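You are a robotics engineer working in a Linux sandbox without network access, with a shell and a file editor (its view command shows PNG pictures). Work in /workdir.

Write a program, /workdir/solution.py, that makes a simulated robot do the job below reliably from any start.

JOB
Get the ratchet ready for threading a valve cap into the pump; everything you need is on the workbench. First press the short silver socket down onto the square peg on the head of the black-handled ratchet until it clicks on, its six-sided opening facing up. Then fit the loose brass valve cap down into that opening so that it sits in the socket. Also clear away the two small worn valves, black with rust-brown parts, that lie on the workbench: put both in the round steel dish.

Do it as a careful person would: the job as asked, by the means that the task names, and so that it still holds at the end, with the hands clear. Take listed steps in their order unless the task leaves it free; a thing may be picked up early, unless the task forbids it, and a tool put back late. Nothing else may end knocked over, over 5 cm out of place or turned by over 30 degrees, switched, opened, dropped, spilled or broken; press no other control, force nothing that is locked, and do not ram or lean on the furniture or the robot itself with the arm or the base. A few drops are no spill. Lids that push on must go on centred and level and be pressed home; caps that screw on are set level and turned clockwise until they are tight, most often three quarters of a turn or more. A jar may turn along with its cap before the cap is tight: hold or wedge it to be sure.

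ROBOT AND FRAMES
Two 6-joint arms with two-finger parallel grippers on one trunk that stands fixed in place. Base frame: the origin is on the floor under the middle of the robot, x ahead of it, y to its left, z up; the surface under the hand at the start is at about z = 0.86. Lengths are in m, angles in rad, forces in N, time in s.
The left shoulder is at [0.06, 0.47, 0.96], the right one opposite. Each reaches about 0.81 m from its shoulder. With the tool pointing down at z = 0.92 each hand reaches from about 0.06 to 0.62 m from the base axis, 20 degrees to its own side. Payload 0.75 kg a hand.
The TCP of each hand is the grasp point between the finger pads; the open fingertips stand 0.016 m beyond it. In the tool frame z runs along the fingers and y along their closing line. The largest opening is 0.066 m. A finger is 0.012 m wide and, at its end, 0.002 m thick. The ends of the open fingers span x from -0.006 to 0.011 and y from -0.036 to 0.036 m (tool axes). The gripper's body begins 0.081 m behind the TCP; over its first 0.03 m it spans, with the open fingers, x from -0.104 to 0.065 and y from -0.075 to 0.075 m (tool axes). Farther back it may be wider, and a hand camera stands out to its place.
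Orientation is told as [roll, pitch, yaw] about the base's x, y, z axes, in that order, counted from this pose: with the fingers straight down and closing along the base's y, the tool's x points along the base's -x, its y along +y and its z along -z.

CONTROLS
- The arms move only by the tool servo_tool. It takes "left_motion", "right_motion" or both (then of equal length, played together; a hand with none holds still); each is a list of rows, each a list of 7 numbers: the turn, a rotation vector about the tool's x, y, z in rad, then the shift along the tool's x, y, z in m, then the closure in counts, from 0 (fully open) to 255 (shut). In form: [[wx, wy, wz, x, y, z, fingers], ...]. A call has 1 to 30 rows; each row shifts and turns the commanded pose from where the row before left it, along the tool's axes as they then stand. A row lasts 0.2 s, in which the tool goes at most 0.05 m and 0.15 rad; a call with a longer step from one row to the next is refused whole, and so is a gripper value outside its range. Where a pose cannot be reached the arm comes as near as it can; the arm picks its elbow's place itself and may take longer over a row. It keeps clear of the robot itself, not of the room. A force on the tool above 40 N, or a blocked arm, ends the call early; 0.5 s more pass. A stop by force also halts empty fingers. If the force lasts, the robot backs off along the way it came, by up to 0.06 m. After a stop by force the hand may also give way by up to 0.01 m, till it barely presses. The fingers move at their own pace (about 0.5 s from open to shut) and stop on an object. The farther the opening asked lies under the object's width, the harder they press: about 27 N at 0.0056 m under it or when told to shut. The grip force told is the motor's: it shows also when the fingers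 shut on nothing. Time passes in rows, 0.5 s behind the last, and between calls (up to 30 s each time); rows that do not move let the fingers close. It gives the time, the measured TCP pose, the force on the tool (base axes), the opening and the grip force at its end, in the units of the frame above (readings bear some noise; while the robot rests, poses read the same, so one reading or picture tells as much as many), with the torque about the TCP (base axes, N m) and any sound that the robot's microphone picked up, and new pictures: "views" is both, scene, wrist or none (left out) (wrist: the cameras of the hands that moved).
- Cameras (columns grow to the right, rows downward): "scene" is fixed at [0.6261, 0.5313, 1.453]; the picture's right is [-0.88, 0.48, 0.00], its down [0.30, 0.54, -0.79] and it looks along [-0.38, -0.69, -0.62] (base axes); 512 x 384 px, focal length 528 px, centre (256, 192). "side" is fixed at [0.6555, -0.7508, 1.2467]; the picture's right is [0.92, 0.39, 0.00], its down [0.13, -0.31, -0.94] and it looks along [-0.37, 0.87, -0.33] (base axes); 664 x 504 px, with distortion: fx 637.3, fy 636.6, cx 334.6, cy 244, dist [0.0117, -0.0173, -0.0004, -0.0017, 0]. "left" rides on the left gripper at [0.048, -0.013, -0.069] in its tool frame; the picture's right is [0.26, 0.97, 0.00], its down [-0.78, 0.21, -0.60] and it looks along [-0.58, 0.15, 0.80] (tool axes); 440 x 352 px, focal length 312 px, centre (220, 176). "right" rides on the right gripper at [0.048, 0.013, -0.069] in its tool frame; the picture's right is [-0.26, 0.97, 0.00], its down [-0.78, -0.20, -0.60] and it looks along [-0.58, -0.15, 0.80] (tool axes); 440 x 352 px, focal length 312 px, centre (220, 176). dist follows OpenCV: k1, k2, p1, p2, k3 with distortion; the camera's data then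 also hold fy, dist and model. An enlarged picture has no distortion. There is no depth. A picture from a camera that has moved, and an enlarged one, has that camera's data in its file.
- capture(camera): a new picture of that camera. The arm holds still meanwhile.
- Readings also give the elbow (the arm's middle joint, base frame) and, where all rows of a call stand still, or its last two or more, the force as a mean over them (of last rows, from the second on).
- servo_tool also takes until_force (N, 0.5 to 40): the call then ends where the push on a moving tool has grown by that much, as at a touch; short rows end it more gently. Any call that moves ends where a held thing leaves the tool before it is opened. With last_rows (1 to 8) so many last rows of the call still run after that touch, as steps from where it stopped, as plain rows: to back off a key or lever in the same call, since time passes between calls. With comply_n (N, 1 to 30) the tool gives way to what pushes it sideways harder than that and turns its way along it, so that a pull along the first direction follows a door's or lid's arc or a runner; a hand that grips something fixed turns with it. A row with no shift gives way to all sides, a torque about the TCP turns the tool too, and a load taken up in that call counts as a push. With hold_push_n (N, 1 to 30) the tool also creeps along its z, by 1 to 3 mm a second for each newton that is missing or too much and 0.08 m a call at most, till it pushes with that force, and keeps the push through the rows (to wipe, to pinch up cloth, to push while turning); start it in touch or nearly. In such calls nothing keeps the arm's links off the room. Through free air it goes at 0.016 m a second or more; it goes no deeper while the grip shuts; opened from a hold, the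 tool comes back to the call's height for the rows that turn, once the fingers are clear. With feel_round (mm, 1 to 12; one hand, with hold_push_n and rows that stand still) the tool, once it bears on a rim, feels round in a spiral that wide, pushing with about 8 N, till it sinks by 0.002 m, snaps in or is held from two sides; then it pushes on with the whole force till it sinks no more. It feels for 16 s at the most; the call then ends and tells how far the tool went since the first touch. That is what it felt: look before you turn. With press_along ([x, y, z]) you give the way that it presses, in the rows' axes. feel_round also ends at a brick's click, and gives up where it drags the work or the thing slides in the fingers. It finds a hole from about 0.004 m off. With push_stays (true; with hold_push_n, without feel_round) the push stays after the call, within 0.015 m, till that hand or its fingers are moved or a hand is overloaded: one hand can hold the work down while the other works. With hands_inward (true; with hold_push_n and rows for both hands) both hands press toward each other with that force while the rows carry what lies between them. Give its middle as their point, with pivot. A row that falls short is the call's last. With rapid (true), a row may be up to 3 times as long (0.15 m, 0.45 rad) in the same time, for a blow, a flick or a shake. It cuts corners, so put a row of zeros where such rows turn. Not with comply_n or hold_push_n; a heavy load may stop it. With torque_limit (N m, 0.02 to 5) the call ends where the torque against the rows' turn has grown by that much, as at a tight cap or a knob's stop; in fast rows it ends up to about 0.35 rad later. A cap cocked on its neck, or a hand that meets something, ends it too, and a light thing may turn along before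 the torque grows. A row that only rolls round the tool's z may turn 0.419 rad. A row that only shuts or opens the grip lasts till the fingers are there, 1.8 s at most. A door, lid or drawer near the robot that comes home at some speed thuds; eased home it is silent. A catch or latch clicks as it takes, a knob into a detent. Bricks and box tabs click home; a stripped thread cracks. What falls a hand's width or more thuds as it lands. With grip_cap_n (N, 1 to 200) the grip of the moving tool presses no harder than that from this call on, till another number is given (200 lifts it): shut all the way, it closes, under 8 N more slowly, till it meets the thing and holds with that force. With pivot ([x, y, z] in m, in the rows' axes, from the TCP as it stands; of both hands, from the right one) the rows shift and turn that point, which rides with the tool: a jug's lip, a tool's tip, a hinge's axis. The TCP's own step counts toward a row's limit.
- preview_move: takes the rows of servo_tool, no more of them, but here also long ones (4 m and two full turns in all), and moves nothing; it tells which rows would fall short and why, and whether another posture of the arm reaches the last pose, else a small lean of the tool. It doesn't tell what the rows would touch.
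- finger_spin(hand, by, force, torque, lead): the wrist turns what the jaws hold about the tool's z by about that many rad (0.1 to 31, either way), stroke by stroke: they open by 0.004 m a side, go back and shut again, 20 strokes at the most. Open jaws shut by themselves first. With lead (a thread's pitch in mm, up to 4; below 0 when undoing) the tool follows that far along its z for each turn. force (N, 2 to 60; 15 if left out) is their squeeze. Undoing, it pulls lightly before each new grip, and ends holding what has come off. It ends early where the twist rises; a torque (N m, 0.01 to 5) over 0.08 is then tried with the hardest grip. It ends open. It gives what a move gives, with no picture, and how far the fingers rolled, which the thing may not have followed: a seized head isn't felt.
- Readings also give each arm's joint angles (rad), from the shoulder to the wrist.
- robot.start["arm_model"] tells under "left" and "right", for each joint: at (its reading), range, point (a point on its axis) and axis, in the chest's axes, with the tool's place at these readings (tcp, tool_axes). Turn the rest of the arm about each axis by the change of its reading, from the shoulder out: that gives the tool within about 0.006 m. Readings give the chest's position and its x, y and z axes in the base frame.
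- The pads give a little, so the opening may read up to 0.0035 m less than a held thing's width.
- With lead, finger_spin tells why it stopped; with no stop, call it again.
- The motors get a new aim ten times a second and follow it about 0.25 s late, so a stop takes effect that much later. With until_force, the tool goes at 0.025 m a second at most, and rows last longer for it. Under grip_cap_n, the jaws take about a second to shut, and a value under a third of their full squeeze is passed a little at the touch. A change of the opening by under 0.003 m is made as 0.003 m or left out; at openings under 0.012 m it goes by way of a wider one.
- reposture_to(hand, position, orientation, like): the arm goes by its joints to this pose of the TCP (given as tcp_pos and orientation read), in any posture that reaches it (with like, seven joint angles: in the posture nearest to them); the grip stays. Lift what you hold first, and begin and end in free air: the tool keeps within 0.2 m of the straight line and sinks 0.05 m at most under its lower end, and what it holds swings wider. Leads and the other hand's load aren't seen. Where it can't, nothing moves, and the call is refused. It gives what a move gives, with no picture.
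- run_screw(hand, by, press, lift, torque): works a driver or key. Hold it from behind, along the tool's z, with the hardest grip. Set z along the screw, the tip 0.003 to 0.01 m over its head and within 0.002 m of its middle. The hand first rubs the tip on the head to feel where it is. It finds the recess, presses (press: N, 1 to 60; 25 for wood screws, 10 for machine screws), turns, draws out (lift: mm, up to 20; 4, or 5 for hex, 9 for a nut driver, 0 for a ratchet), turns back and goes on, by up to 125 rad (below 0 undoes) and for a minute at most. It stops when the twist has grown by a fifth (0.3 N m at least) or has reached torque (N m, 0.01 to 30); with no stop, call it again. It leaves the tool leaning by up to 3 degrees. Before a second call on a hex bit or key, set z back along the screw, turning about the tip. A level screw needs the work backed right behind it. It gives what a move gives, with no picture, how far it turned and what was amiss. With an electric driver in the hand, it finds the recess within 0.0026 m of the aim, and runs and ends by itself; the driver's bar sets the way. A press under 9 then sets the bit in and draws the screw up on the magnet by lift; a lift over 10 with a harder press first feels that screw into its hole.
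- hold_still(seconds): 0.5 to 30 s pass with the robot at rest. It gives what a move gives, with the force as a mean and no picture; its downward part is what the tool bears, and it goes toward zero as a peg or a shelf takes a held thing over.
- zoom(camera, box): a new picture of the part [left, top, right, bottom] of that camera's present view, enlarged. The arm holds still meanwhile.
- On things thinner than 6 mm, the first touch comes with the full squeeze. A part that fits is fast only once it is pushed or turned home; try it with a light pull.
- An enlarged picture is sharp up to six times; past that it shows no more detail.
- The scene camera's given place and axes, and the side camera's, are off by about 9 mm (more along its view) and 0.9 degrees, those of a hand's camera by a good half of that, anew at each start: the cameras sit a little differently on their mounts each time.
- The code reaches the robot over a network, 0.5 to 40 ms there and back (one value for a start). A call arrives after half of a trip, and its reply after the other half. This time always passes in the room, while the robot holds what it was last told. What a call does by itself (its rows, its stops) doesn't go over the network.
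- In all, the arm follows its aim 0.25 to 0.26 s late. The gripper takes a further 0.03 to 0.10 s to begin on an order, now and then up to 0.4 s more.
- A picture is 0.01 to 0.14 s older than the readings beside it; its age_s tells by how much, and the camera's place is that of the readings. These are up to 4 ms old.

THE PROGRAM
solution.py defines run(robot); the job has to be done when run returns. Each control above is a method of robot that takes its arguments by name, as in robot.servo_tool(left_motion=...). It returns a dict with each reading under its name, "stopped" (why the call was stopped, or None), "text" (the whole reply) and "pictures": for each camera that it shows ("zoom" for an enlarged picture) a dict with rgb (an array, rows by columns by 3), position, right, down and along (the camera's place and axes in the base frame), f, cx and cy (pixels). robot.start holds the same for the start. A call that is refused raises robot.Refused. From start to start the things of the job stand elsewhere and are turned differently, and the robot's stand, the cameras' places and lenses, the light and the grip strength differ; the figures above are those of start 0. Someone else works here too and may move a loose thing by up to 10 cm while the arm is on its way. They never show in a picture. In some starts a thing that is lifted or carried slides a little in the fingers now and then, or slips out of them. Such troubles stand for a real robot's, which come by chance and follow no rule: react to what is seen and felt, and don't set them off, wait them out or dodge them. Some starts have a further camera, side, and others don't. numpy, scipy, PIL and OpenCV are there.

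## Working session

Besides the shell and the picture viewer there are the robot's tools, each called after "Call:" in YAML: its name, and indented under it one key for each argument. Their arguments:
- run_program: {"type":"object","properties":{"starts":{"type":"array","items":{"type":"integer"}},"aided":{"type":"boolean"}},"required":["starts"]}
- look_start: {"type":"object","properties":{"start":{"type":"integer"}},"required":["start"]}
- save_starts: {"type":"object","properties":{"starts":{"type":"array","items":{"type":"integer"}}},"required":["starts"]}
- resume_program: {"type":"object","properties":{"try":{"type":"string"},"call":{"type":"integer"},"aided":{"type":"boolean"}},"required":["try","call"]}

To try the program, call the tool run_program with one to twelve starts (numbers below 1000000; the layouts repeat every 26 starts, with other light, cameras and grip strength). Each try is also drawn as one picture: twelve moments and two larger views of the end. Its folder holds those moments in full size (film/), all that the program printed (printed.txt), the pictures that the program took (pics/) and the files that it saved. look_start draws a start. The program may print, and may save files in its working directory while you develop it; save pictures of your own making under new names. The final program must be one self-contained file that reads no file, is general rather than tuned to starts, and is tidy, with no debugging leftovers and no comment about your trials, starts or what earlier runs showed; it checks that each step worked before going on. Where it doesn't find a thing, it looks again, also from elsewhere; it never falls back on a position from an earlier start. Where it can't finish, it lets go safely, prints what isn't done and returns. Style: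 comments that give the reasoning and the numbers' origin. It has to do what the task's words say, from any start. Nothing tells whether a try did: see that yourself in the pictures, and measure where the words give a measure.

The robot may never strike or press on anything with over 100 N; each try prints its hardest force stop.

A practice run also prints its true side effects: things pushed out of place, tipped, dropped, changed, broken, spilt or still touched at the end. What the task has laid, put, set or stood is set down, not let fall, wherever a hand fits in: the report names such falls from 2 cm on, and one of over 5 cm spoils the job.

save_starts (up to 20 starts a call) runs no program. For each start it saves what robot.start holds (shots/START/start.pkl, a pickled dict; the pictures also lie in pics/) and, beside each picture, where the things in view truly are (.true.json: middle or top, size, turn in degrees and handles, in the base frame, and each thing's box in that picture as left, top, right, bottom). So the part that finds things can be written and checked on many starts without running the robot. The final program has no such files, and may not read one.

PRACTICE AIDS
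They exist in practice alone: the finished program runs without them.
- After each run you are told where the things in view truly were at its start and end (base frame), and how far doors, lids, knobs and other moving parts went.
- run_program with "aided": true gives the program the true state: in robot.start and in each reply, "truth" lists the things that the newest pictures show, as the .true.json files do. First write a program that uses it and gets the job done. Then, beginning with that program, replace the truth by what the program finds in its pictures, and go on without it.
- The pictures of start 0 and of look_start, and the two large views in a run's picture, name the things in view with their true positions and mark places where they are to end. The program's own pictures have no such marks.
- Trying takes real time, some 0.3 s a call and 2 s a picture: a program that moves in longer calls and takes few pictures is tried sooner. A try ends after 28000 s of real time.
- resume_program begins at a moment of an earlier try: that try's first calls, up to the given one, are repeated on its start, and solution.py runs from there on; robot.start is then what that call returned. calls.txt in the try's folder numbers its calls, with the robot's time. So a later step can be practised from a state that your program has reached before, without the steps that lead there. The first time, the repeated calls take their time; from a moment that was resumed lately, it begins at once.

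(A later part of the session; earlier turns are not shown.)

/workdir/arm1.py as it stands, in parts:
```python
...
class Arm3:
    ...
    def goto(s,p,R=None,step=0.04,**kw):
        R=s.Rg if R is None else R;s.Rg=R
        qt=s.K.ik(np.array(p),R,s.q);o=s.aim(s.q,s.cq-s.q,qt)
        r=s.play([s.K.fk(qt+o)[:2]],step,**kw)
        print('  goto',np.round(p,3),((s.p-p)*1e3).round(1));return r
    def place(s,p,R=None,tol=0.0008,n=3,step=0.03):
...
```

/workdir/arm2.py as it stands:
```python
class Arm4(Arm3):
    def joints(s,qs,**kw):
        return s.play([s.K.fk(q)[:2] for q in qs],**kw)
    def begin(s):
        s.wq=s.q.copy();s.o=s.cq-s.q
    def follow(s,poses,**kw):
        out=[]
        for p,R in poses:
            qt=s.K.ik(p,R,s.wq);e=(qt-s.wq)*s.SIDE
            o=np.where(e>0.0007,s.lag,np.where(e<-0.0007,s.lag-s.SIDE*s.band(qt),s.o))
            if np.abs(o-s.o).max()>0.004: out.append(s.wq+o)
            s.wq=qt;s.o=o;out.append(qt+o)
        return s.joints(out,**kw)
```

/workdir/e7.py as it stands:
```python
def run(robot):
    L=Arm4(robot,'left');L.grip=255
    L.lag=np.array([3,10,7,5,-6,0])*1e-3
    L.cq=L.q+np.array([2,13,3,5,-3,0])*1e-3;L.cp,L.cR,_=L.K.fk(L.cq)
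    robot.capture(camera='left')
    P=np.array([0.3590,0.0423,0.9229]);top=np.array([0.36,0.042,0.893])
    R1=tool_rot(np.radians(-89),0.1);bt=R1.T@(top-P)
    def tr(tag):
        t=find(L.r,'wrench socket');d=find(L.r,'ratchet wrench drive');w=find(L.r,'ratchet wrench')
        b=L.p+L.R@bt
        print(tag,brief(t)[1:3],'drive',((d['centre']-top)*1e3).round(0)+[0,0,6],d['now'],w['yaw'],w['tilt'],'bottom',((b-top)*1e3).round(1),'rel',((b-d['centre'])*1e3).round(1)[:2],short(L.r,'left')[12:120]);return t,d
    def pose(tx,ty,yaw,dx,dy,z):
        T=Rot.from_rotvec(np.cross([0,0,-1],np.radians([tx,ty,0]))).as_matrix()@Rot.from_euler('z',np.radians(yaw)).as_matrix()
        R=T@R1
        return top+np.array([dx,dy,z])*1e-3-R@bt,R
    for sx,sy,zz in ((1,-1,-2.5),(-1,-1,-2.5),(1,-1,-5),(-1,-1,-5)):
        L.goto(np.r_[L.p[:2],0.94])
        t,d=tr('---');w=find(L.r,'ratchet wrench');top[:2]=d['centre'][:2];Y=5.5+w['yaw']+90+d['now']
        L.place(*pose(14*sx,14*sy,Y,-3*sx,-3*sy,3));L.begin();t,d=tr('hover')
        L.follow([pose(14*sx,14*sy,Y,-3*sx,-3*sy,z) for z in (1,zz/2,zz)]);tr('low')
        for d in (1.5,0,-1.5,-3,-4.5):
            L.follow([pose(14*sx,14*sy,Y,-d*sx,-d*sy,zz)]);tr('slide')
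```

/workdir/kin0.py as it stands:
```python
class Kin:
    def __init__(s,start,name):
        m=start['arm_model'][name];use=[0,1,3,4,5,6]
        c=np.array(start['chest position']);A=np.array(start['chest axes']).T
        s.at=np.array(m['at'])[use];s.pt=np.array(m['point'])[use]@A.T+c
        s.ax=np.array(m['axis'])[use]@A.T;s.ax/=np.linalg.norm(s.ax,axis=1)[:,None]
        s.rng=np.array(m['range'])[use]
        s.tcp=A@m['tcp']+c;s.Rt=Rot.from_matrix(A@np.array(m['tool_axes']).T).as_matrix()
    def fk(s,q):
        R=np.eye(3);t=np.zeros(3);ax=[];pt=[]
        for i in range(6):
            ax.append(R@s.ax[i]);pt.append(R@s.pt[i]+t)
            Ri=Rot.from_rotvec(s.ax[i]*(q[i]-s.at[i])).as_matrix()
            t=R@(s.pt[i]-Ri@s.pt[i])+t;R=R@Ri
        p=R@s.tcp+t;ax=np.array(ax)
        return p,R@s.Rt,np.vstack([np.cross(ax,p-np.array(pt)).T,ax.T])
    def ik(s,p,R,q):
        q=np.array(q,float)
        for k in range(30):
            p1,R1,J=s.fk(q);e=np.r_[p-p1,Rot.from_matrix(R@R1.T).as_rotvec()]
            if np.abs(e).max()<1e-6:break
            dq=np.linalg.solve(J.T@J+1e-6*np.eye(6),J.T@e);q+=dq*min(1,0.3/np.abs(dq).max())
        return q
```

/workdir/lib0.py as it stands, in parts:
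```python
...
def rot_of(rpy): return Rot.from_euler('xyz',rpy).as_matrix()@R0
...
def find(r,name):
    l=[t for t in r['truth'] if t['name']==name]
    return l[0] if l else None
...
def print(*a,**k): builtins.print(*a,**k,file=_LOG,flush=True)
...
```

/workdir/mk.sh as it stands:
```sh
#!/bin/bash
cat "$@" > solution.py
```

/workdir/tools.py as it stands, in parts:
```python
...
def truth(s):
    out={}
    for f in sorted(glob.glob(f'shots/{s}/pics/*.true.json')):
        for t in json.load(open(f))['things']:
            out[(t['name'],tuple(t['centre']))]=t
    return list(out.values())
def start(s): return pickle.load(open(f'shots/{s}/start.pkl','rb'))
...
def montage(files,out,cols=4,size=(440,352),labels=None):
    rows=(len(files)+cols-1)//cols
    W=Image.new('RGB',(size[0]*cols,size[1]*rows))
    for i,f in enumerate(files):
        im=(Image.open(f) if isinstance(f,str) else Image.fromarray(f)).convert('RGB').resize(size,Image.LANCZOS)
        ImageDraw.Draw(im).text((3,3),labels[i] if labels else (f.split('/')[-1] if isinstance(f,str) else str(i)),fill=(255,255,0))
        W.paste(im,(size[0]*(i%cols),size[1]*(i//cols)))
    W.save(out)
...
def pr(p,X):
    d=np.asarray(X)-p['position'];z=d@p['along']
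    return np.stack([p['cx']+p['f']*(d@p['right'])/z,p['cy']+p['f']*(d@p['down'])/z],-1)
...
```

```bash
cd /workdir && grep -v "goto\|place" runs/024_start26/log.txt | cut -c1-300
```

```text
--- (-90.0, 1) drive [0. 0. 0.] -0.0 -90.0 0 bottom [-2.3  1.4 17.4] rel [-2.3  1.4] 
hover (-86.0, 19) drive [0. 0. 0.] -0.0 -90.0 0 bottom [-3.5  3.5  3.3] rel [-3.5  3.5] 
low (-86.0, 20) drive [0. 0. 0.] 0.0 -90.0 0 bottom [-3.   3.1 -0. ] rel [-3.   3.1] 
slide (-86.0, 19) drive [0. 0. 0.] 0.0 -90.0 0 bottom [-1.8  2.6  0.4] rel [-1.8  2.6] 
slide (-86.0, 19) drive [0. 0. 0.] 0.0 -90.0 1 bottom [-0.6  1.4  0.6] rel [-0.6  1.4] 
slide (-86.0, 19) drive [1. 0. 0.] 0.0 -90.0 3 bottom [ 0.5 -0.4 -0.2] rel [-0.5 -0.4] 
slide (-86.0, 19) drive [ 3. -1.  0.] 0.0 -90.0 2 bottom [ 1.9 -1.6 -0.3] rel [-1.1 -0.6] 
slide (-86.0, 19) drive [ 5. -2.  0.] 0.0 -89.0 0 bottom [ 4.  -2.9 -0.7] rel [-1.  -0.9] 
--- (-86.0, 19) drive [ 5. -2.  0.] -0.1 -89.0 0 bottom [ 5.5 -1.1 16.8] rel [0.5 0.9] 
hover (-82.0, 21) drive [0. 0. 0.] -0.1 -89.0 0 bottom [3.6 2.5 2.5] rel [3.6 2.5] 
low (-81.0, 21) drive [0. 0. 0.] -0.1 -89.0 0 bottom [ 3.9  4.  -2.9] rel [3.9 4. ] 
slide (-81.0, 21) drive [0. 0. 0.] -0.1 -89.0 0 bottom [ 3.8  4.  -2.9] rel [3.8 4. ] 
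slide (-81.0, 21) drive [0. 0. 0.] -0.1 -89.0 0 bottom [ 3.8  3.8 -2.9] rel [3.8 3.8] 
slide (-81.0, 21) drive [0. 0. 0.] -0.1 -89.0 0 bottom [ 3.5  3.6 -2.9] rel [3.5 3.6] 
slide (-81.0, 21) drive [0. 0. 0.] -0.1 -89.0 0 bottom [ 3.6  3.6 -2.7] rel [3.6 3.6] 
slide (-81.0, 21) drive [0. 0. 0.] -0.1 -89.0 0 bottom [ 3.6  3.5 -2.7] rel [3.6 3.5] 
--- (-83.0, 21) drive [-5. -1.  0.] -0.1 -90.0 0 bottom [-6.9 -1.8 19.1] rel [-1.9 -0.8] 
hover (-86.0, 20) drive [0. 0. 0.] -0.1 -90.0 0 bottom [-1.9  3.7  3.1] rel [-1.9  3.7] 
low (-86.0, 20) drive [1. 0. 0.] -0.1 -90.0 1 bottom [-1.5  1.8  0.4] rel [-2.5  1.8] 
slide (-86.0, 20) drive [0. 0. 0.] -0.1 -90.0 0 bottom [-1.1  1.3  0.4] rel [-1.1  1.3] 
slide (-86.0, 20) drive [0. 0. 0.] -0.0 -90.0 0 bottom [-0.5 -0.5 -0.6] rel [-0.5 -0.5] 
slide (-86.0, 20) drive [ 2. -1.  0.] -0.1 -89.0 0 bottom [ 0.7 -1.5 -0.7] rel [-1.3 -0.5] 
slide (-86.0, 20) drive [ 3. -2.  0.] -0.1 -89.0 0 bottom [ 2.3 -2.3 -0.7] rel [-0.7 -0.3] 
slide (-86.0, 19) drive [ 4. -3.  0.] -0.1 -89.0 0 bottom [ 3.6 -4.  -0.7] rel [-0.4 -1. ] 
--- (-86.0, 19) drive [ 5. -4.  0.] -0.1 -89.0 0 bottom [ 4.7 -2.4 16.8] rel [-0.3  1.6] 
hover (-82.0, 21) drive [0. 0. 0.] -0.1 -89.0 0 bottom [3.5 3.1 4.3] rel [3.5 3.1] 
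low (-81.0, 21) drive [0. 0. 0.] -0.1 -89.0 0 bottom [ 3.1  2.7 -2.7] rel [3.1 2.7] 
slide (-81.0, 21) drive [0. 0. 0.] -0.1 -89.0 0 bottom [ 3.   2.6 -2.6] rel [3.  2.6] 
slide (-81.0, 21) drive [0. 0. 0.] -0.1 -89.0 0 bottom [ 2.9  2.6 -2.6] rel [2.9 2.6] 
slide (-81.0, 21) drive [0. 0. 0.] -0.1 -89.0 0 bottom [ 2.9  2.5 -2.6] rel [2.9 2.5] 
slide (-81.0, 21) drive [0. 0. 0.] -0.0 -89.0 0 bottom [ 2.9  2.4 -2.6] rel [2.9 2.4] 
slide (-81.0, 21) drive [0. 0. 0.] -0.0 -89.0 0 bottom [ 3.   2.1 -2.6] rel [3.  2.1] 
```

```bash
cd /workdir && python3 - <<'EOF'
s=open('e7.py').read()
a=s.index("    for sx,sy,zz in")
s=s[:a]+'''    sx,sy,zz=1,-1,-3
    for dY in (0,-8,12,-30,30):
        L.goto(np.r_[L.p[:2],0.94])
        t,d=tr('--- %d'%dY);w=find(L.r,'ratchet wrench');top[:2]=d['centre'][:2];Y=5.5+w['yaw']+90+d['now']+dY
        L.place(*pose(14*sx,14*sy,Y,-3*sx,-3*sy,3));t,d=tr('hover')
        b=np.array(t['centre'])+0.016*np.array([.242,-.242,-.94]);e=top+[-0.003,0.003,0.003]-b;print('corr',e*1e3);top0=top.copy();top+=e
        L.place(*pose(14*sx,14*sy,Y,-3*sx,-3*sy,3));L.begin();t,d=tr('hover')
        L.follow([pose(14*sx,14*sy,Y,-3*sx,-3*sy,z) for z in (1,zz/2,zz)]);tr('low')
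        for d in (0,-3):
            L.follow([pose(14*sx,14*sy,Y,-dd*sx,-dd*sy,zz) for dd in (d+2,d+1,d)]);tr('slide')
        for f in (0.75,0.5,0.25,0):
            L.follow([pose(14*g*sx,14*g*sy,Y,3*sx,3*sy,zz-5*(1-g)) for g in (f+0.17,f+0.08,f)]);tr('up')
        top[2]=0.893
'''
open('e7.py','w').write(s)
EOF
./mk.sh lib0.py kin0.py arm1.py arm2.py e7.py
```

```text
(no output)
```

Call:
resume_program:
  try: "runs/011_start26"
  call: 18
  aided: true

```text
start 26: the program ran to its end; ended at 99 s after 59 calls; force stops 0; side effects: socket is still touched; picture: runs/025_start26/film.png
truly, at the start (base frame, m): ratchet wrench drive middle [0.36, 0.042, 0.887], turned to -0.0 degrees (shut 0.0, open 360.0); brass valve cap middle [0.516, 0.066, 0.873], turned -172.0 degrees; wrench socket middle [0.417, 0.13, 0.876], turned -42.0 degrees; worn valve middle [0.41, -0.048, 0.869], turned 50.0 degrees; steel parts dish middle [0.414, -0.218, 0.881], turned -31.0 degrees; worn valve middle [0.412, 0.04, 0.869], turned -33.0 degrees; ratchet wrench middle [0.36, 0.153, 0.874], turned -90.0 degrees; coupler sleeve middle [0.618, 0.218, 1.209], slid to -0.0 (shut 0.0, open 0.005); wheel middle [0.593, -0.084, 0.962], turned to -0.0 degrees (shut 0.0, open 360.0); off button middle [0.616, -0.112, 1.194], slid to -0.0 (shut 0.0, open 0.004); on button middle [0.616, -0.112, 1.214], slid to -0.0 (shut 0.0, open 0.004); brass blanking plug middle [0.685, 0.083, 1.208], turned 0.0 degrees; flat screwdriver middle [0.552, 0.467, 0.87], turned 1.0 degrees; pressure knob middle [0.689, 0.218, 1.279], turned to 0.0 degrees (shut 0.0, open 330.0); warning tag middle [0.689, -0.256, 1.099], turned to -0.0 degrees (shut 0.0, open 80.0)
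truly, at the end (base frame, m): ratchet wrench drive middle [0.374, 0.04, 0.887], turned to 0.5 degrees (shut 0.0, open 360.0); brass valve cap middle [0.516, 0.066, 0.873], turned -172.0 degrees; wrench socket middle [0.376, 0.038, 0.909], turned -56.0 degrees; worn valve middle [0.41, -0.048, 0.869], turned 50.0 degrees; steel parts dish middle [0.414, -0.218, 0.881], turned -31.0 degrees; worn valve middle [0.412, 0.04, 0.869], turned -33.0 degrees; ratchet wrench middle [0.374, 0.151, 0.874], turned -90.0 degrees; wheel middle [0.593, -0.084, 0.962], turned to -0.0 degrees (shut 0.0, open 360.0); off button middle [0.616, -0.112, 1.194], slid to -0.0 (shut 0.0, open 0.004); on button middle [0.616, -0.112, 1.214], slid to -0.0 (shut 0.0, open 0.004); coupler sleeve middle [0.618, 0.218, 1.209], slid to -0.0 (shut 0.0, open 0.005); brass blanking plug middle [0.685, 0.083, 1.208], turned 0.0 degrees; flat screwdriver middle [0.552, 0.467, 0.87], turned 1.0 degrees
truly, parts that move: ratchet wrench drive turns from 0 (shut) to 360 (open) degrees: -0 at the start, -0.1 to 0.5 on the way, 0.5 at the end; coupler sleeve slides from 0 (shut) to 5 (open) mm: -0 at the start, -0 to -0 on the way, -0 at the end; wheel turns from 0 (shut) to 360 (open) degrees: -0 at the start, -0 to -0 on the way, -0 at the end; off button slides from 0 (shut) to 4 (open) mm: -0 at the start, -0 to -0 on the way, -0 at the end; on button slides from 0 (shut) to 4 (open) mm: -0 at the start, -0 to -0 on the way, -0 at the end; pressure knob turns from 0 (shut) to 330 (open) degrees: 0 at the start, 0 to 0 on the way, 0 at the end; warning tag turns from 0 (shut) to 80 (open) degrees: -0 at the start, -0 to -0 on the way, -0 at the end
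```

```bash
cd /workdir && grep -v "goto\|place" runs/025_start26/log.txt | cut -c1-300
```

```text
--- 0 (-90.0, 1) drive [0. 0. 0.] -0.0 -90.0 0 bottom [-1.9  1.7 17. ] rel [-1.9  1.7] 
hover (-86.0, 20) drive [0. 0. 0.] -0.0 -90.0 0 bottom [-3.5  3.1  3.3] rel [-3.5  3.1] 
corr [-0.872 -0.128  1.04 ]
hover (-86.0, 20) drive [ 1.  0. -1.] -0.0 -90.0 0 bottom [-3.1  3.2  4. ] rel [-4.  3.] 
low (-85.0, 20) drive [ 1.  0. -1.] -0.0 -90.0 0 bottom [-3.7  2.5 -1. ] rel [-4.6  2.4] 
slide (-86.0, 20) drive [ 1.  0. -1.] -0.1 -90.0 0 bottom [-1.1 -0.4  0.1] rel [-2.  -0.5] 
slide (-86.0, 19) drive [ 3. -2. -1.] -0.1 -90.0 1 bottom [ 0.9 -2.8  0.2] rel [-1.9 -0.9] 
up (-85.0, 15) drive [ 5. -2.  0.] -0.1 -90.0 5 bottom [ 4.1 -2.7  0.7] rel [-0.8 -0.9] 
up (-85.0, 10) drive [ 3. -3. -1.] -0.1 -90.0 0 bottom [ 2.  -2.8 -4.7] rel [-0.9  0.1] 
up (-84.0, 5) drive [ 3. -3. -1.] -0.1 -90.0 0 bottom [ 2.6 -2.8 -7. ] rel [-0.3  0.1] 
up (-84.0, 1) drive [ 3. -3. -1.] -0.1 -90.0 0 bottom [ 2.5 -1.9 -8.4] rel [-0.4  1. ] 
--- -8 (-84.0, 15) drive [ 9. -6. 21.] -0.1 -88.0 10 bottom [ 8.5 -8.1 14.8] rel [-0.3 -2.2] 
hover (-89.0, 14) drive [1. 9. 0.] -0.1 -92.0 0 bottom [-2.8  2.7  4.7] rel [-3.8 -6.3] 
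corr [-0.872 -0.128  1.04 ]
hover (-89.0, 14) drive [ 2.  9. -1.] -0.1 -92.0 0 bottom [-2.5  3.3  3.5] rel [-4.4 -5.8] 
low (-88.0, 14) drive [ 2.  9. -1.] -0.1 -92.0 0 bottom [-3.1  2.5  2.2] rel [-4.9 -6.6] 
slide (-89.0, 14) drive [ 3.  9. -1.] -0.1 -92.0 0 bottom [-1.9 -0.7  2.4] rel [-4.8 -9.8] 
slide (-89.0, 14) drive [ 3.  9. -1.] -0.1 -92.0 0 bottom [ 1.  -5.1  3. ] rel [ -1.9 -14.2] 
up (-89.0, 10) drive [ 3.  9. -1.] -0.1 -92.0 0 bottom [ 1.6 -5.4  1.8] rel [ -1.3 -14.5] 
up (-89.0, 8) drive [ 3.  9. -1.] -0.0 -92.0 0 bottom [ 1.7 -5.2  0.9] rel [ -1.2 -14.3] 
up (-90.0, 8) drive [ 3.  9. -1.] -0.0 -92.0 0 bottom [ 2.  -5.3 -0.2] rel [ -0.9 -14.4] 
up (-90.0, 11) drive [ 3.  9. -1.] -0.0 -92.0 0 bottom [ 2.2 -5.4 -0.8] rel [ -0.7 -14.5] 
--- 12 (-89.0, 13) drive [3. 9. 0.] -0.0 -92.0 0 bottom [  8.6 -12.6  18.3] rel [  5.7 -21.8] 
hover (-73.0, 10) drive [0. 0. 0.] -0.0 -92.0 0 bottom [-3.1  3.6  3.9] rel [-3.1  3.6] 
corr [-1.872 -1.128  2.04 ]
hover (-73.0, 10) drive [ 2.  1. -2.] -0.0 -92.0 0 bottom [-2.9  3.2  3.8] rel [-4.8  2.1] 
low (-73.0, 11) drive [ 2.  1. -2.] 0.0 -92.0 0 bottom [-2.5  2.5  0.8] rel [-4.4  1.4] 
slide (-74.0, 11) drive [ 2.  1. -2.] 0.1 -92.0 0 bottom [-1.2  0.6  0.9] rel [-3.1 -0.5] 
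slide (-74.0, 11) drive [ 2.  1. -2.] 0.1 -92.0 0 bottom [ 1.1 -3.1  1.7] rel [-0.8 -4.2] 
up (-73.0, 7) drive [ 2.  1. -2.] 0.3 -92.0 0 bottom [ 2.5 -3.9  1. ] rel [ 0.6 -5. ] 
up (-74.0, 5) drive [ 2.  1. -2.] 0.3 -92.0 0 bottom [ 2.9 -4.   0.7] rel [ 1.  -5.2] 
up (-74.0, 7) drive [ 2.  1. -2.] 0.3 -92.0 0 bottom [ 3.2 -3.9  0.1] rel [ 1.3 -5.1] 
up (-75.0, 12) drive [ 2.  1. -2.] 0.3 -92.0 0 bottom [ 3.8 -4.3 -0.6] rel [ 1.9 -5.4] 
--- -30 (-74.0, 10) drive [2. 1. 0.] 0.3 -92.0 0 bottom [  9.4 -10.2  18.3] rel [  7.5 -11.4] 
hover (-113.0, 18) drive [0. 0. 0.] 0.3 -92.0 0 bottom [-3.5  2.9  3.2] rel [-3.5  2.9] 
corr [ 1.128 -1.128  3.04 ]
hover (-113.0, 18) drive [-1.  1. -3.] 0.4 -92.0 0 bottom [-2.7  3.   3.9] rel [-1.6  1.9] 
low (-113.0, 18) drive [-1.  1. -3.] 0.4 -91.0 0 bottom [-2.7  2.2  0.7] rel [-1.5  1. ] 
slide (-113.0, 18) drive [-1.  0. -3.] 0.4 -91.0 0 bottom [-1.8  0.3  0.8] rel [-0.6  0.2] 
slide (-113.0, 18) drive [ 1. -2. -3.] 0.4 -91.0 0 bottom [ 0.4 -2.8  0.8] rel [-0.4 -0.9] 
up (-114.0, 14) drive [ 2. -2. -3.] 0.4 -91.0 1 bottom [ 1.2 -3.2  0.3] rel [-0.6 -1.3] 
up (-114.0, 11) drive [ 2. -2. -3.] 0.4 -91.0 0 bottom [ 2.  -3.9 -0.1] rel [ 0.1 -2. ] 
up (-115.0, 10) drive [ 2. -2. -3.] 0.4 -91.0 0 bottom [ 2.3 -4.  -0.4] rel [ 0.4 -2.1] 
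up (-116.0, 11) drive [ 2. -2. -3.] 0.4 -91.0 0 bottom [ 2.8 -4.3 -0.8] rel [ 0.9 -2.4] 
--- 30 (-115.0, 17) drive [ 2. -2.  0.] 0.4 -91.0 0 bottom [ 10.4 -10.7  18.7] rel [ 8.6 -8.9] 
hover (-55.0, 10) drive [0. 0. 0.] 0.4 -91.0 0 bottom [-2.9  3.5  3. ] rel [-2.9  3.5] 
corr [-2.872 -2.128  2.04 ]
hover (-55.0, 10) drive [ 3.  2. -2.] 0.4 -91.0 0 bottom [-2.9  2.8  3.1] rel [-5.8  0.7] 
low (-55.0, 10) drive [ 3.  2. -2.] 0.4 -91.0 0 bottom [-2.   2.3 -0.4] rel [-4.9  0.2] 
slide (-55.0, 10) drive [ 3.  2. -2.] 0.4 -91.0 0 bottom [-0.5  0.2 -0.1] rel [-3.4 -1.9] 
slide (-55.0, 10) drive [ 4.  1. -2.] 0.4 -90.0 1 bottom [ 1.5 -1.6  0.4] rel [-2.3 -2.8] 
up (-55.0, 5) drive [ 4.  0. -2.] 0.5 -90.0 0 bottom [ 2.2 -2.2  0.2] rel [-1.6 -2.3] 
up (-55.0, 1) drive [ 4.  0. -2.] 0.5 -90.0 0 bottom [ 3.  -2.3 -0.3] rel [-0.9 -2.4] 
up (-55.0, 5) drive [ 4.  0. -2.] 0.5 -90.0 0 bottom [ 3.9 -3.1 -0.2] rel [ 0.  -3.2] 
up (-56.0, 9) drive [ 4.  0. -2.] 0.5 -90.0 0 bottom [ 4.3 -3.2 -0.1] rel [ 0.4 -3.3] 
```

```bash
cd /workdir && python3 -c "
from tools import *
f=[]
for s in (1,2,3,4,5,6): f+= [f'shots/{s}/pics/000_{c}.png' for c in ('left','right','scene')]
montage(f,'m.png',6,(330,264),labels=[x[6:] for x in f])"
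```

```text
(no output)
```

View /workdir/m.png

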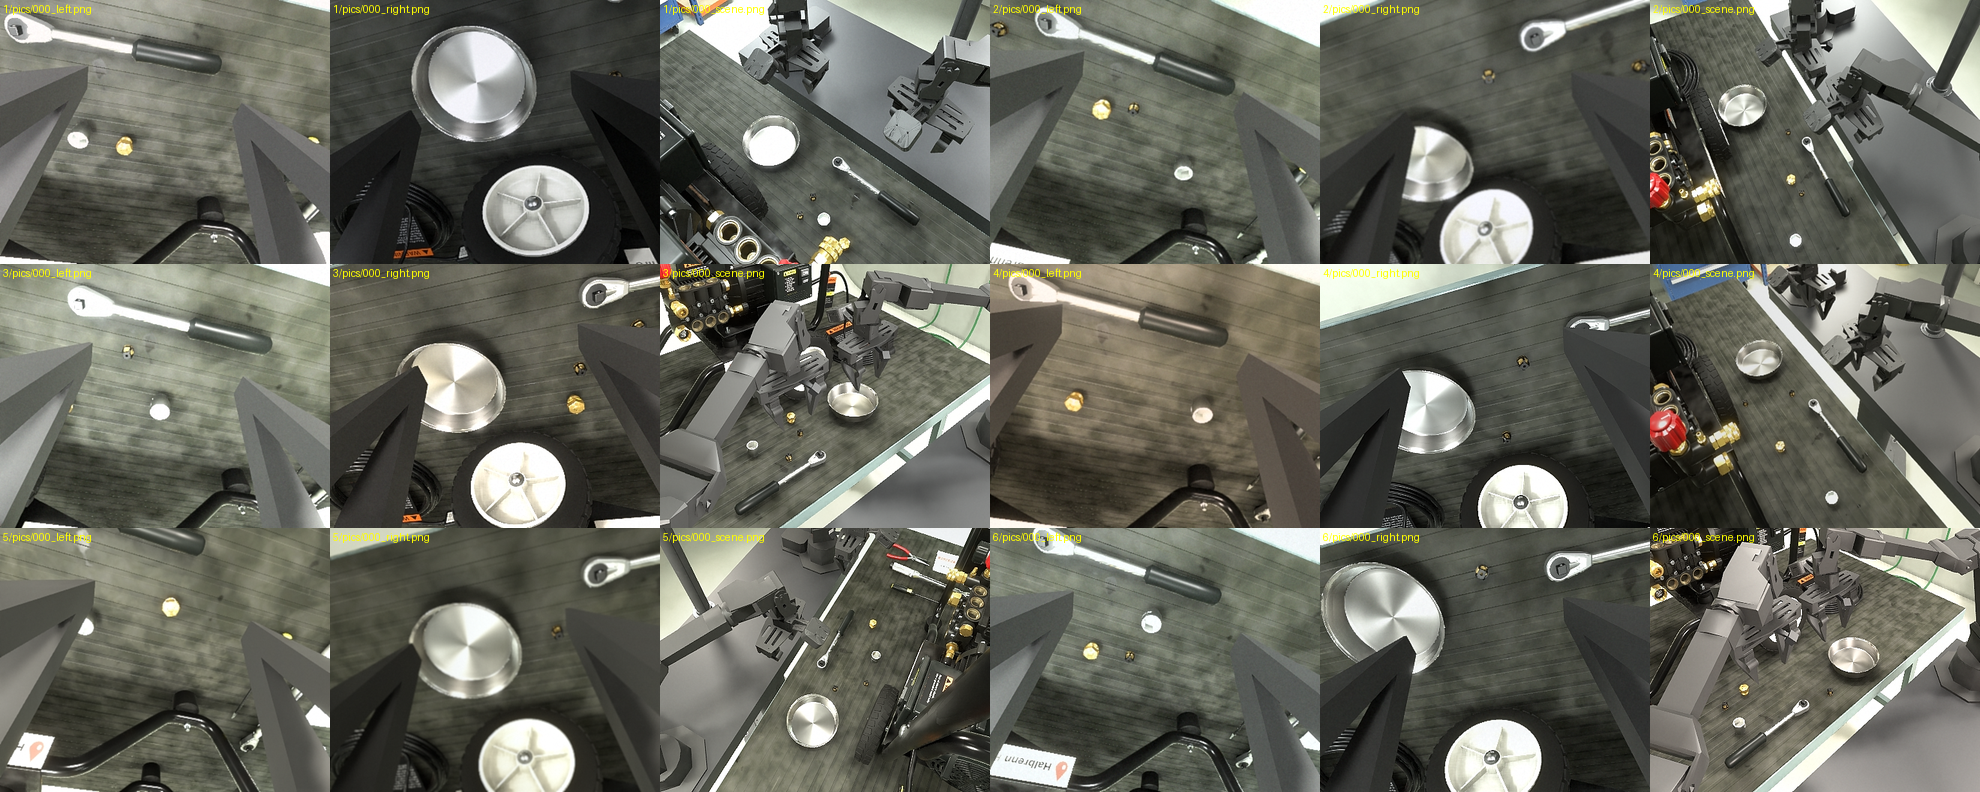

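```bash
cd /workdir && python3 -c "
from tools import *
exec(open('lib0.py').read().split('import builtins')[0])
np.set_printoptions(precision=4,suppress=True,linewidth=200)
for s in range(6):
    st=start(s)
    for h in ('left','right'):
        p=st['pictures'][h];R=rot_of(st[h+'_orientation']);t=np.array(st[h+'_tcp_pos'])
        print(s,h,R.T@(p['position']-t),R.T@p['along'],R.T@p['right'],p['f'],p['cx'],p['cy'],p['rgb'].shape,{k:p[k] for k in p if k not in('rgb','position','along','right','down','f','cx','cy')})
ims=[]
for s in range(12):
    st=start(s);p=st['pictures']['left'];R=rot_of(st['left_orientation']);t=np.array(st['left_tcp_pos'])
    im=np.clip(255*(p['rgb']/255.)**0.6,0,255).astype(np.uint8).copy()
    for y in (-0.033,0.033):
        u,v=pr({k:np.array(v) for k,v in p.items()},t+R@[0,y,0.016]);cv2.circle(im,(int(u),int(v)),2,(255,0,0),-1)
    ims.append(im)
montage(ims,'m.png',4,(440,352))"
```

```text
0 left [ 0.0476 -0.0123 -0.0693] [-0.5764  0.1537  0.8026] [ 0.2572  0.9664 -0.0004] 312.0 220.0 176.0 (352, 440, 3) {'age_s': 0.039}
0 right [ 0.0474  0.0126 -0.0694] [-0.5766 -0.151   0.8029] [-0.2546  0.9671 -0.001 ] 312.0 220.0 176.0 (352, 440, 3) {'age_s': 0.034}
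1 left [ 0.0477 -0.0121 -0.0694] [-0.5768  0.1526  0.8025] [0.2558 0.9667 0.0001] 312.0 220.0 176.0 (352, 440, 3) {'age_s': 0.03}
1 right [ 0.0478  0.0127 -0.0698] [-0.5765 -0.1538  0.8026] [-0.2569  0.9664  0.0008] 312.0 220.0 176.0 (352, 440, 3) {'age_s': 0.022}
2 left [ 0.0479 -0.013  -0.0691] [-0.5763  0.1521  0.8029] [ 0.2548  0.967  -0.0003] 312.0 220.0 176.0 (352, 440, 3) {'age_s': 0.014}
2 right [ 0.0477  0.0128 -0.0694] [-0.5763 -0.1524  0.803 ] [-0.2573  0.9663 -0.0012] 312.0 220.0 176.0 (352, 440, 3) {'age_s': 0.017}
3 left [ 0.0482 -0.0122 -0.0694] [-0.5776  0.1514  0.8021] [0.2548 0.9669 0.0009] 312.0 220.0 176.0 (352, 440, 3) {'age_s': 0.092}
3 right [ 0.0479  0.0124 -0.0694] [-0.5763 -0.154   0.8025] [-0.2572  0.9664  0.0007] 312.0 220.0 176.0 (352, 440, 3) {'age_s': 0.085}
4 left [ 0.0476 -0.0122 -0.0693] [-0.5762  0.153   0.8028] [ 0.2555  0.9669 -0.0008] 312.0 220.0 176.0 (352, 440, 3) {'age_s': 0.045}
4 right [ 0.048   0.0127 -0.0694] [-0.5761 -0.1525  0.8031] [-0.2567  0.9666 -0.0006] 312.0 220.0 176.0 (352, 440, 3) {'age_s': 0.038}
5 left [ 0.0472 -0.0124 -0.0692] [-0.5776  0.1517  0.8022] [0.2559 0.9667 0.0014] 312.0 220.0 176.0 (352, 440, 3) {'age_s': 0.029}
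5 right [ 0.0476  0.0127 -0.0695] [-0.5774 -0.1543  0.8018] [-0.2567  0.9665  0.0013] 312.0 220.0 176.0 (352, 440, 3) {'age_s': 0.051}
```

View /workdir/m.png

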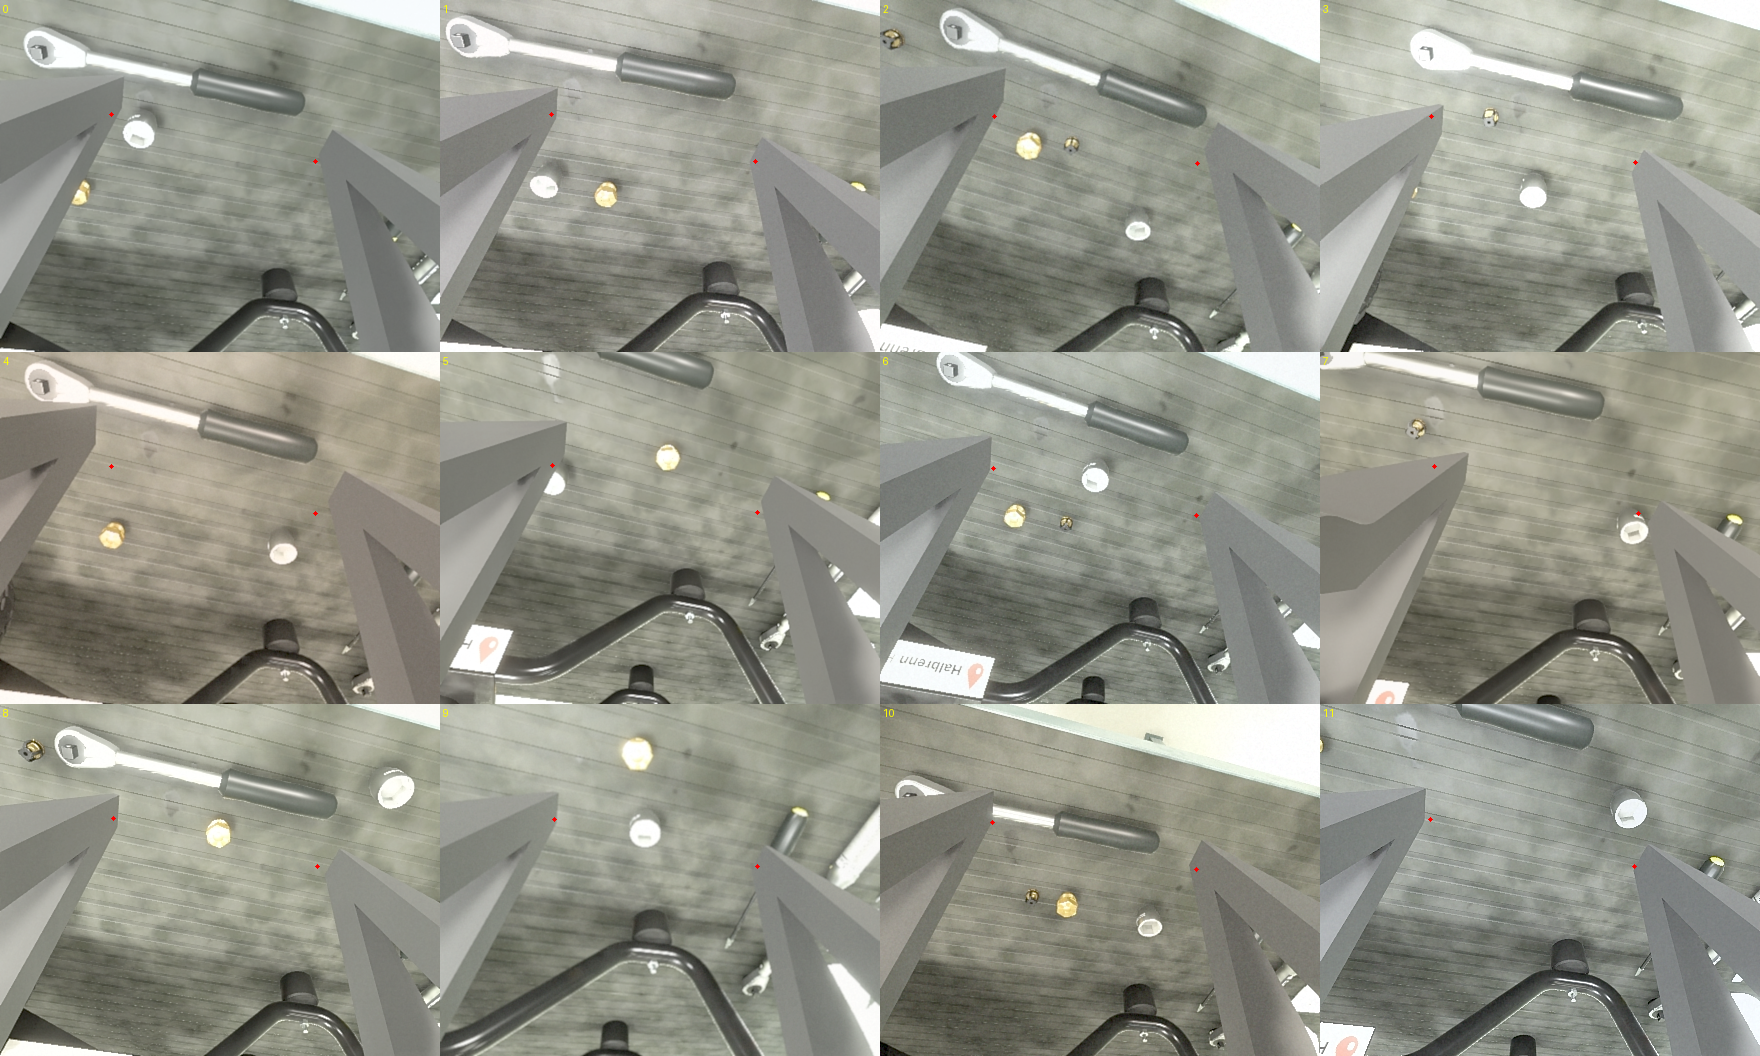

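```bash
cd /workdir && python3 -c "
from tools import *
for s in range(26):
    T=truth(s);g=lambda n:[t for t in T if t['name']==n]
    f=lambda t:'(%.3f,%.3f)'%tuple(t['centre'][:2])
    st=start(s)
    print(s,'peg',*map(f,g('ratchet wrench drive')),'wheel',*map(f,g('wheel')[:1]),'sock',*map(f,g('wrench socket')),'cap',*map(f,g('brass valve cap')),'valves',*map(f,g('worn valve')),'dish',*map(f,g('steel parts dish')),'| L',np.round(st['left_tcp_pos'],2),'R',np.round(st['right_tcp_pos'],2))
print(set(t['name'] for s in range(40) for t in truth(s)))
print(start(0)['arm_model']['left']['range'],start(0)['arm_model']['right']['range'])
"
```

```text
0 peg (0.360,0.042) wheel (0.593,-0.084) sock (0.417,0.130) cap (0.516,0.066) valves (0.410,-0.048) (0.412,0.040) dish (0.414,-0.218) | L [0.3  0.18 1.09] R [ 0.28 -0.09  1.09]
1 peg (0.310,-0.058) wheel (0.543,-0.184) sock (0.449,0.008) cap (0.459,0.075) valves (0.417,-0.053) (0.471,-0.048) dish (0.380,-0.228) | L [0.27 0.1  1.09] R [ 0.31 -0.17  1.09]
2 peg (0.310,-0.008) wheel (0.543,-0.134) sock (0.460,0.225) cap (0.401,0.074) valves (0.343,-0.071) (0.390,0.117) dish (0.436,-0.203) | L [0.26 0.12 1.09] R [ 0.28 -0.07  1.09]
3 peg (0.310,-0.008) wheel (0.543,-0.134) sock (0.437,0.114) cap (0.470,-0.029) valves (0.365,0.052) (0.413,-0.020) dish (0.397,-0.202) | L [0.28 0.09 1.09] R [ 0.27 -0.11  1.09]
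4 peg (0.360,0.042) wheel (0.593,-0.084) sock (0.472,0.291) cap (0.508,0.103) valves (0.525,-0.084) (0.390,-0.034) dish (0.417,-0.189) | L [0.31 0.18 1.09] R [ 0.28 -0.08  1.09]
5 peg (0.310,-0.008) wheel (0.543,-0.134) sock (0.457,0.096) cap (0.398,0.214) valves (0.384,-0.057) (0.465,0.005) dish (0.375,-0.185) | L [0.31 0.18 1.13] R [ 0.27 -0.11  1.09]
6 peg (0.310,-0.008) wheel (0.543,-0.134) sock (0.372,0.150) cap (0.462,0.072) valves (0.297,-0.097) (0.460,0.137) dish (0.326,-0.227) | L [0.26 0.13 1.13] R [ 0.28 -0.07  1.09]
7 peg (0.310,-0.008) wheel (0.543,-0.134) sock (0.424,0.301) cap (0.442,-0.011) valves (0.366,0.063) (0.442,-0.085) dish (0.303,-0.279) | L [0.3  0.18 1.09] R [ 0.27 -0.11  1.09]
8 peg (0.310,-0.008) wheel (0.543,-0.134) sock (0.278,0.268) cap (0.360,0.130) valves (0.472,-0.135) (0.324,-0.050) dish (0.417,-0.263) | L [0.26 0.12 1.09] R [ 0.28 -0.06  1.09]
9 peg (0.310,-0.008) wheel (0.543,-0.134) sock (0.444,0.261) cap (0.377,0.239) valves (0.351,-0.058) (0.352,0.006) dish (0.363,-0.315) | L [0.35 0.23 1.09] R [ 0.28 -0.06  1.09]
10 peg (0.360,-0.008) wheel (0.593,-0.134) sock (0.465,0.257) cap (0.462,0.153) valves (0.404,-0.031) (0.467,0.111) dish (0.349,-0.284) | L [0.26 0.13 1.09] R [ 0.28 -0.07  1.09]
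11 peg (0.310,-0.008) wheel (0.543,-0.134) sock (0.360,0.286) cap (0.376,0.002) valves (0.385,-0.060) (0.448,0.052) dish (0.363,-0.256) | L [0.31 0.18 1.09] R [ 0.27 -0.1   1.12]
12 peg (0.310,-0.008) wheel (0.543,-0.134) sock (0.456,0.062) cap (0.385,0.221) valves (0.373,-0.088) (0.434,-0.048) dish (0.398,-0.243) | L [0.27 0.12 1.09] R [ 0.26 -0.12  1.09]
13 peg (0.360,-0.008) wheel (0.593,-0.134) sock (0.431,0.244) cap (0.527,0.161) valves (0.363,-0.077) (0.457,0.126) dish (0.371,-0.210) | L [0.26 0.13 1.13] R [ 0.28 -0.09  1.09]
14 peg (0.360,-0.058) wheel (0.593,-0.184) sock (0.464,0.228) cap (0.406,0.122) valves (0.423,0.002) (0.312,-0.059) dish (0.380,-0.317) | L [0.31 0.17 1.11] R [ 0.27 -0.11  1.09]
15 peg (0.310,-0.008) wheel (0.543,-0.134) sock (0.440,0.198) cap (0.428,-0.033) valves (0.470,-0.029) (0.357,0.053) dish (0.314,-0.249) | L [0.27 0.11 1.09] R [ 0.26 -0.12  1.09]
16 peg (0.310,-0.008) wheel (0.543,-0.134) sock (0.442,0.043) cap (0.399,0.227) valves (0.304,-0.082) (0.362,0.006) dish (0.426,-0.219) | L [0.28 0.09 1.09] R [ 0.26 -0.12  1.09]
17 peg (0.310,0.042) wheel (0.543,-0.084) sock (0.403,0.342) cap (0.451,0.260) valves (0.360,0.088) (0.456,0.126) dish (0.436,-0.154) | L [0.4  0.41 1.09] R [ 0.29 -0.02  1.09]
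18 peg (0.310,0.042) wheel (0.543,-0.084) sock (0.460,0.183) cap (0.472,0.064) valves (0.419,0.040) (0.361,-0.005) dish (0.365,-0.173) | L [0.31 0.18 1.09] R [ 0.27 -0.1   1.09]
19 peg (0.310,-0.008) wheel (0.543,-0.134) sock (0.466,0.210) cap (0.429,0.041) valves (0.473,-0.130) (0.384,-0.062) dish (0.345,-0.262) | L [0.31 0.17 1.09] R [ 0.26 -0.12  1.09]
20 peg (0.360,-0.008) wheel (0.593,-0.134) sock (0.455,0.291) cap (0.516,0.031) valves (0.415,-0.060) (0.529,-0.103) dish (0.448,-0.234) | L [0.31 0.17 1.12] R [ 0.27 -0.1   1.13]
21 peg (0.360,0.042) wheel (0.593,-0.084) sock (0.493,0.191) cap (0.493,0.053) valves (0.440,0.010) (0.403,0.198) dish (0.447,-0.213) | L [0.31 0.16 1.09] R [ 0.28 -0.08  1.09]
22 peg (0.310,0.042) wheel (0.543,-0.084) sock (0.454,0.320) cap (0.400,0.127) valves (0.462,-0.016) (0.371,0.014) dish (0.420,-0.137) | L [0.3  0.19 1.09] R [ 0.29 -0.03  1.09]
23 peg (0.310,0.042) wheel (0.543,-0.084) sock (0.450,0.259) cap (0.408,0.141) valves (0.416,-0.054) (0.427,0.055) dish (0.330,-0.217) | L [0.31 0.16 1.09] R [ 0.28 -0.08  1.09]
24 peg (0.310,-0.008) wheel (0.543,-0.134) sock (0.428,0.183) cap (0.418,0.093) valves (0.370,0.028) (0.474,0.028) dish (0.421,-0.208) | L [0.3  0.19 1.13] R [ 0.28 -0.09  1.09]
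25 peg (0.310,0.042) wheel (0.543,-0.084) sock (0.397,0.317) cap (0.261,0.199) valves (0.454,0.096) (0.480,-0.045) dish (0.350,-0.109) | L [0.34 0.24 1.09] R [ 0.29 -0.03  1.09]
{'ratchet wrench drive', 'flat screwdriver', 'wrench socket', 'coupler sleeve', 'ratchet wrench', 'brass blanking plug', 'warning tag', 'steel parts dish', 'relief valve', 'pressure knob', 'wheel', 'long-nose pliers', 'torque wrench', 'pressure washer', 'on button', 'brass valve cap', 'motor fan', 'pliers handle', 'worn valve', 'torque setting grip', 'off button', 'ratchet wrench reversing dial'}
[[-3.05433, 3.05433], [-1.81514, 1.22173], [0.0, 0.0], [0.03491, 3.10669], [-3.05433, 3.05433], [-1.8326, 2.19911], [-3.05433, 3.05433]] [[-3.05433, 3.05433], [-1.81514, 1.22173], [0.0, 0.0], [0.03491, 3.10669], [-3.05433, 3.05433], [-1.8326, 2.19911], [-3.05433, 3.05433]]
```

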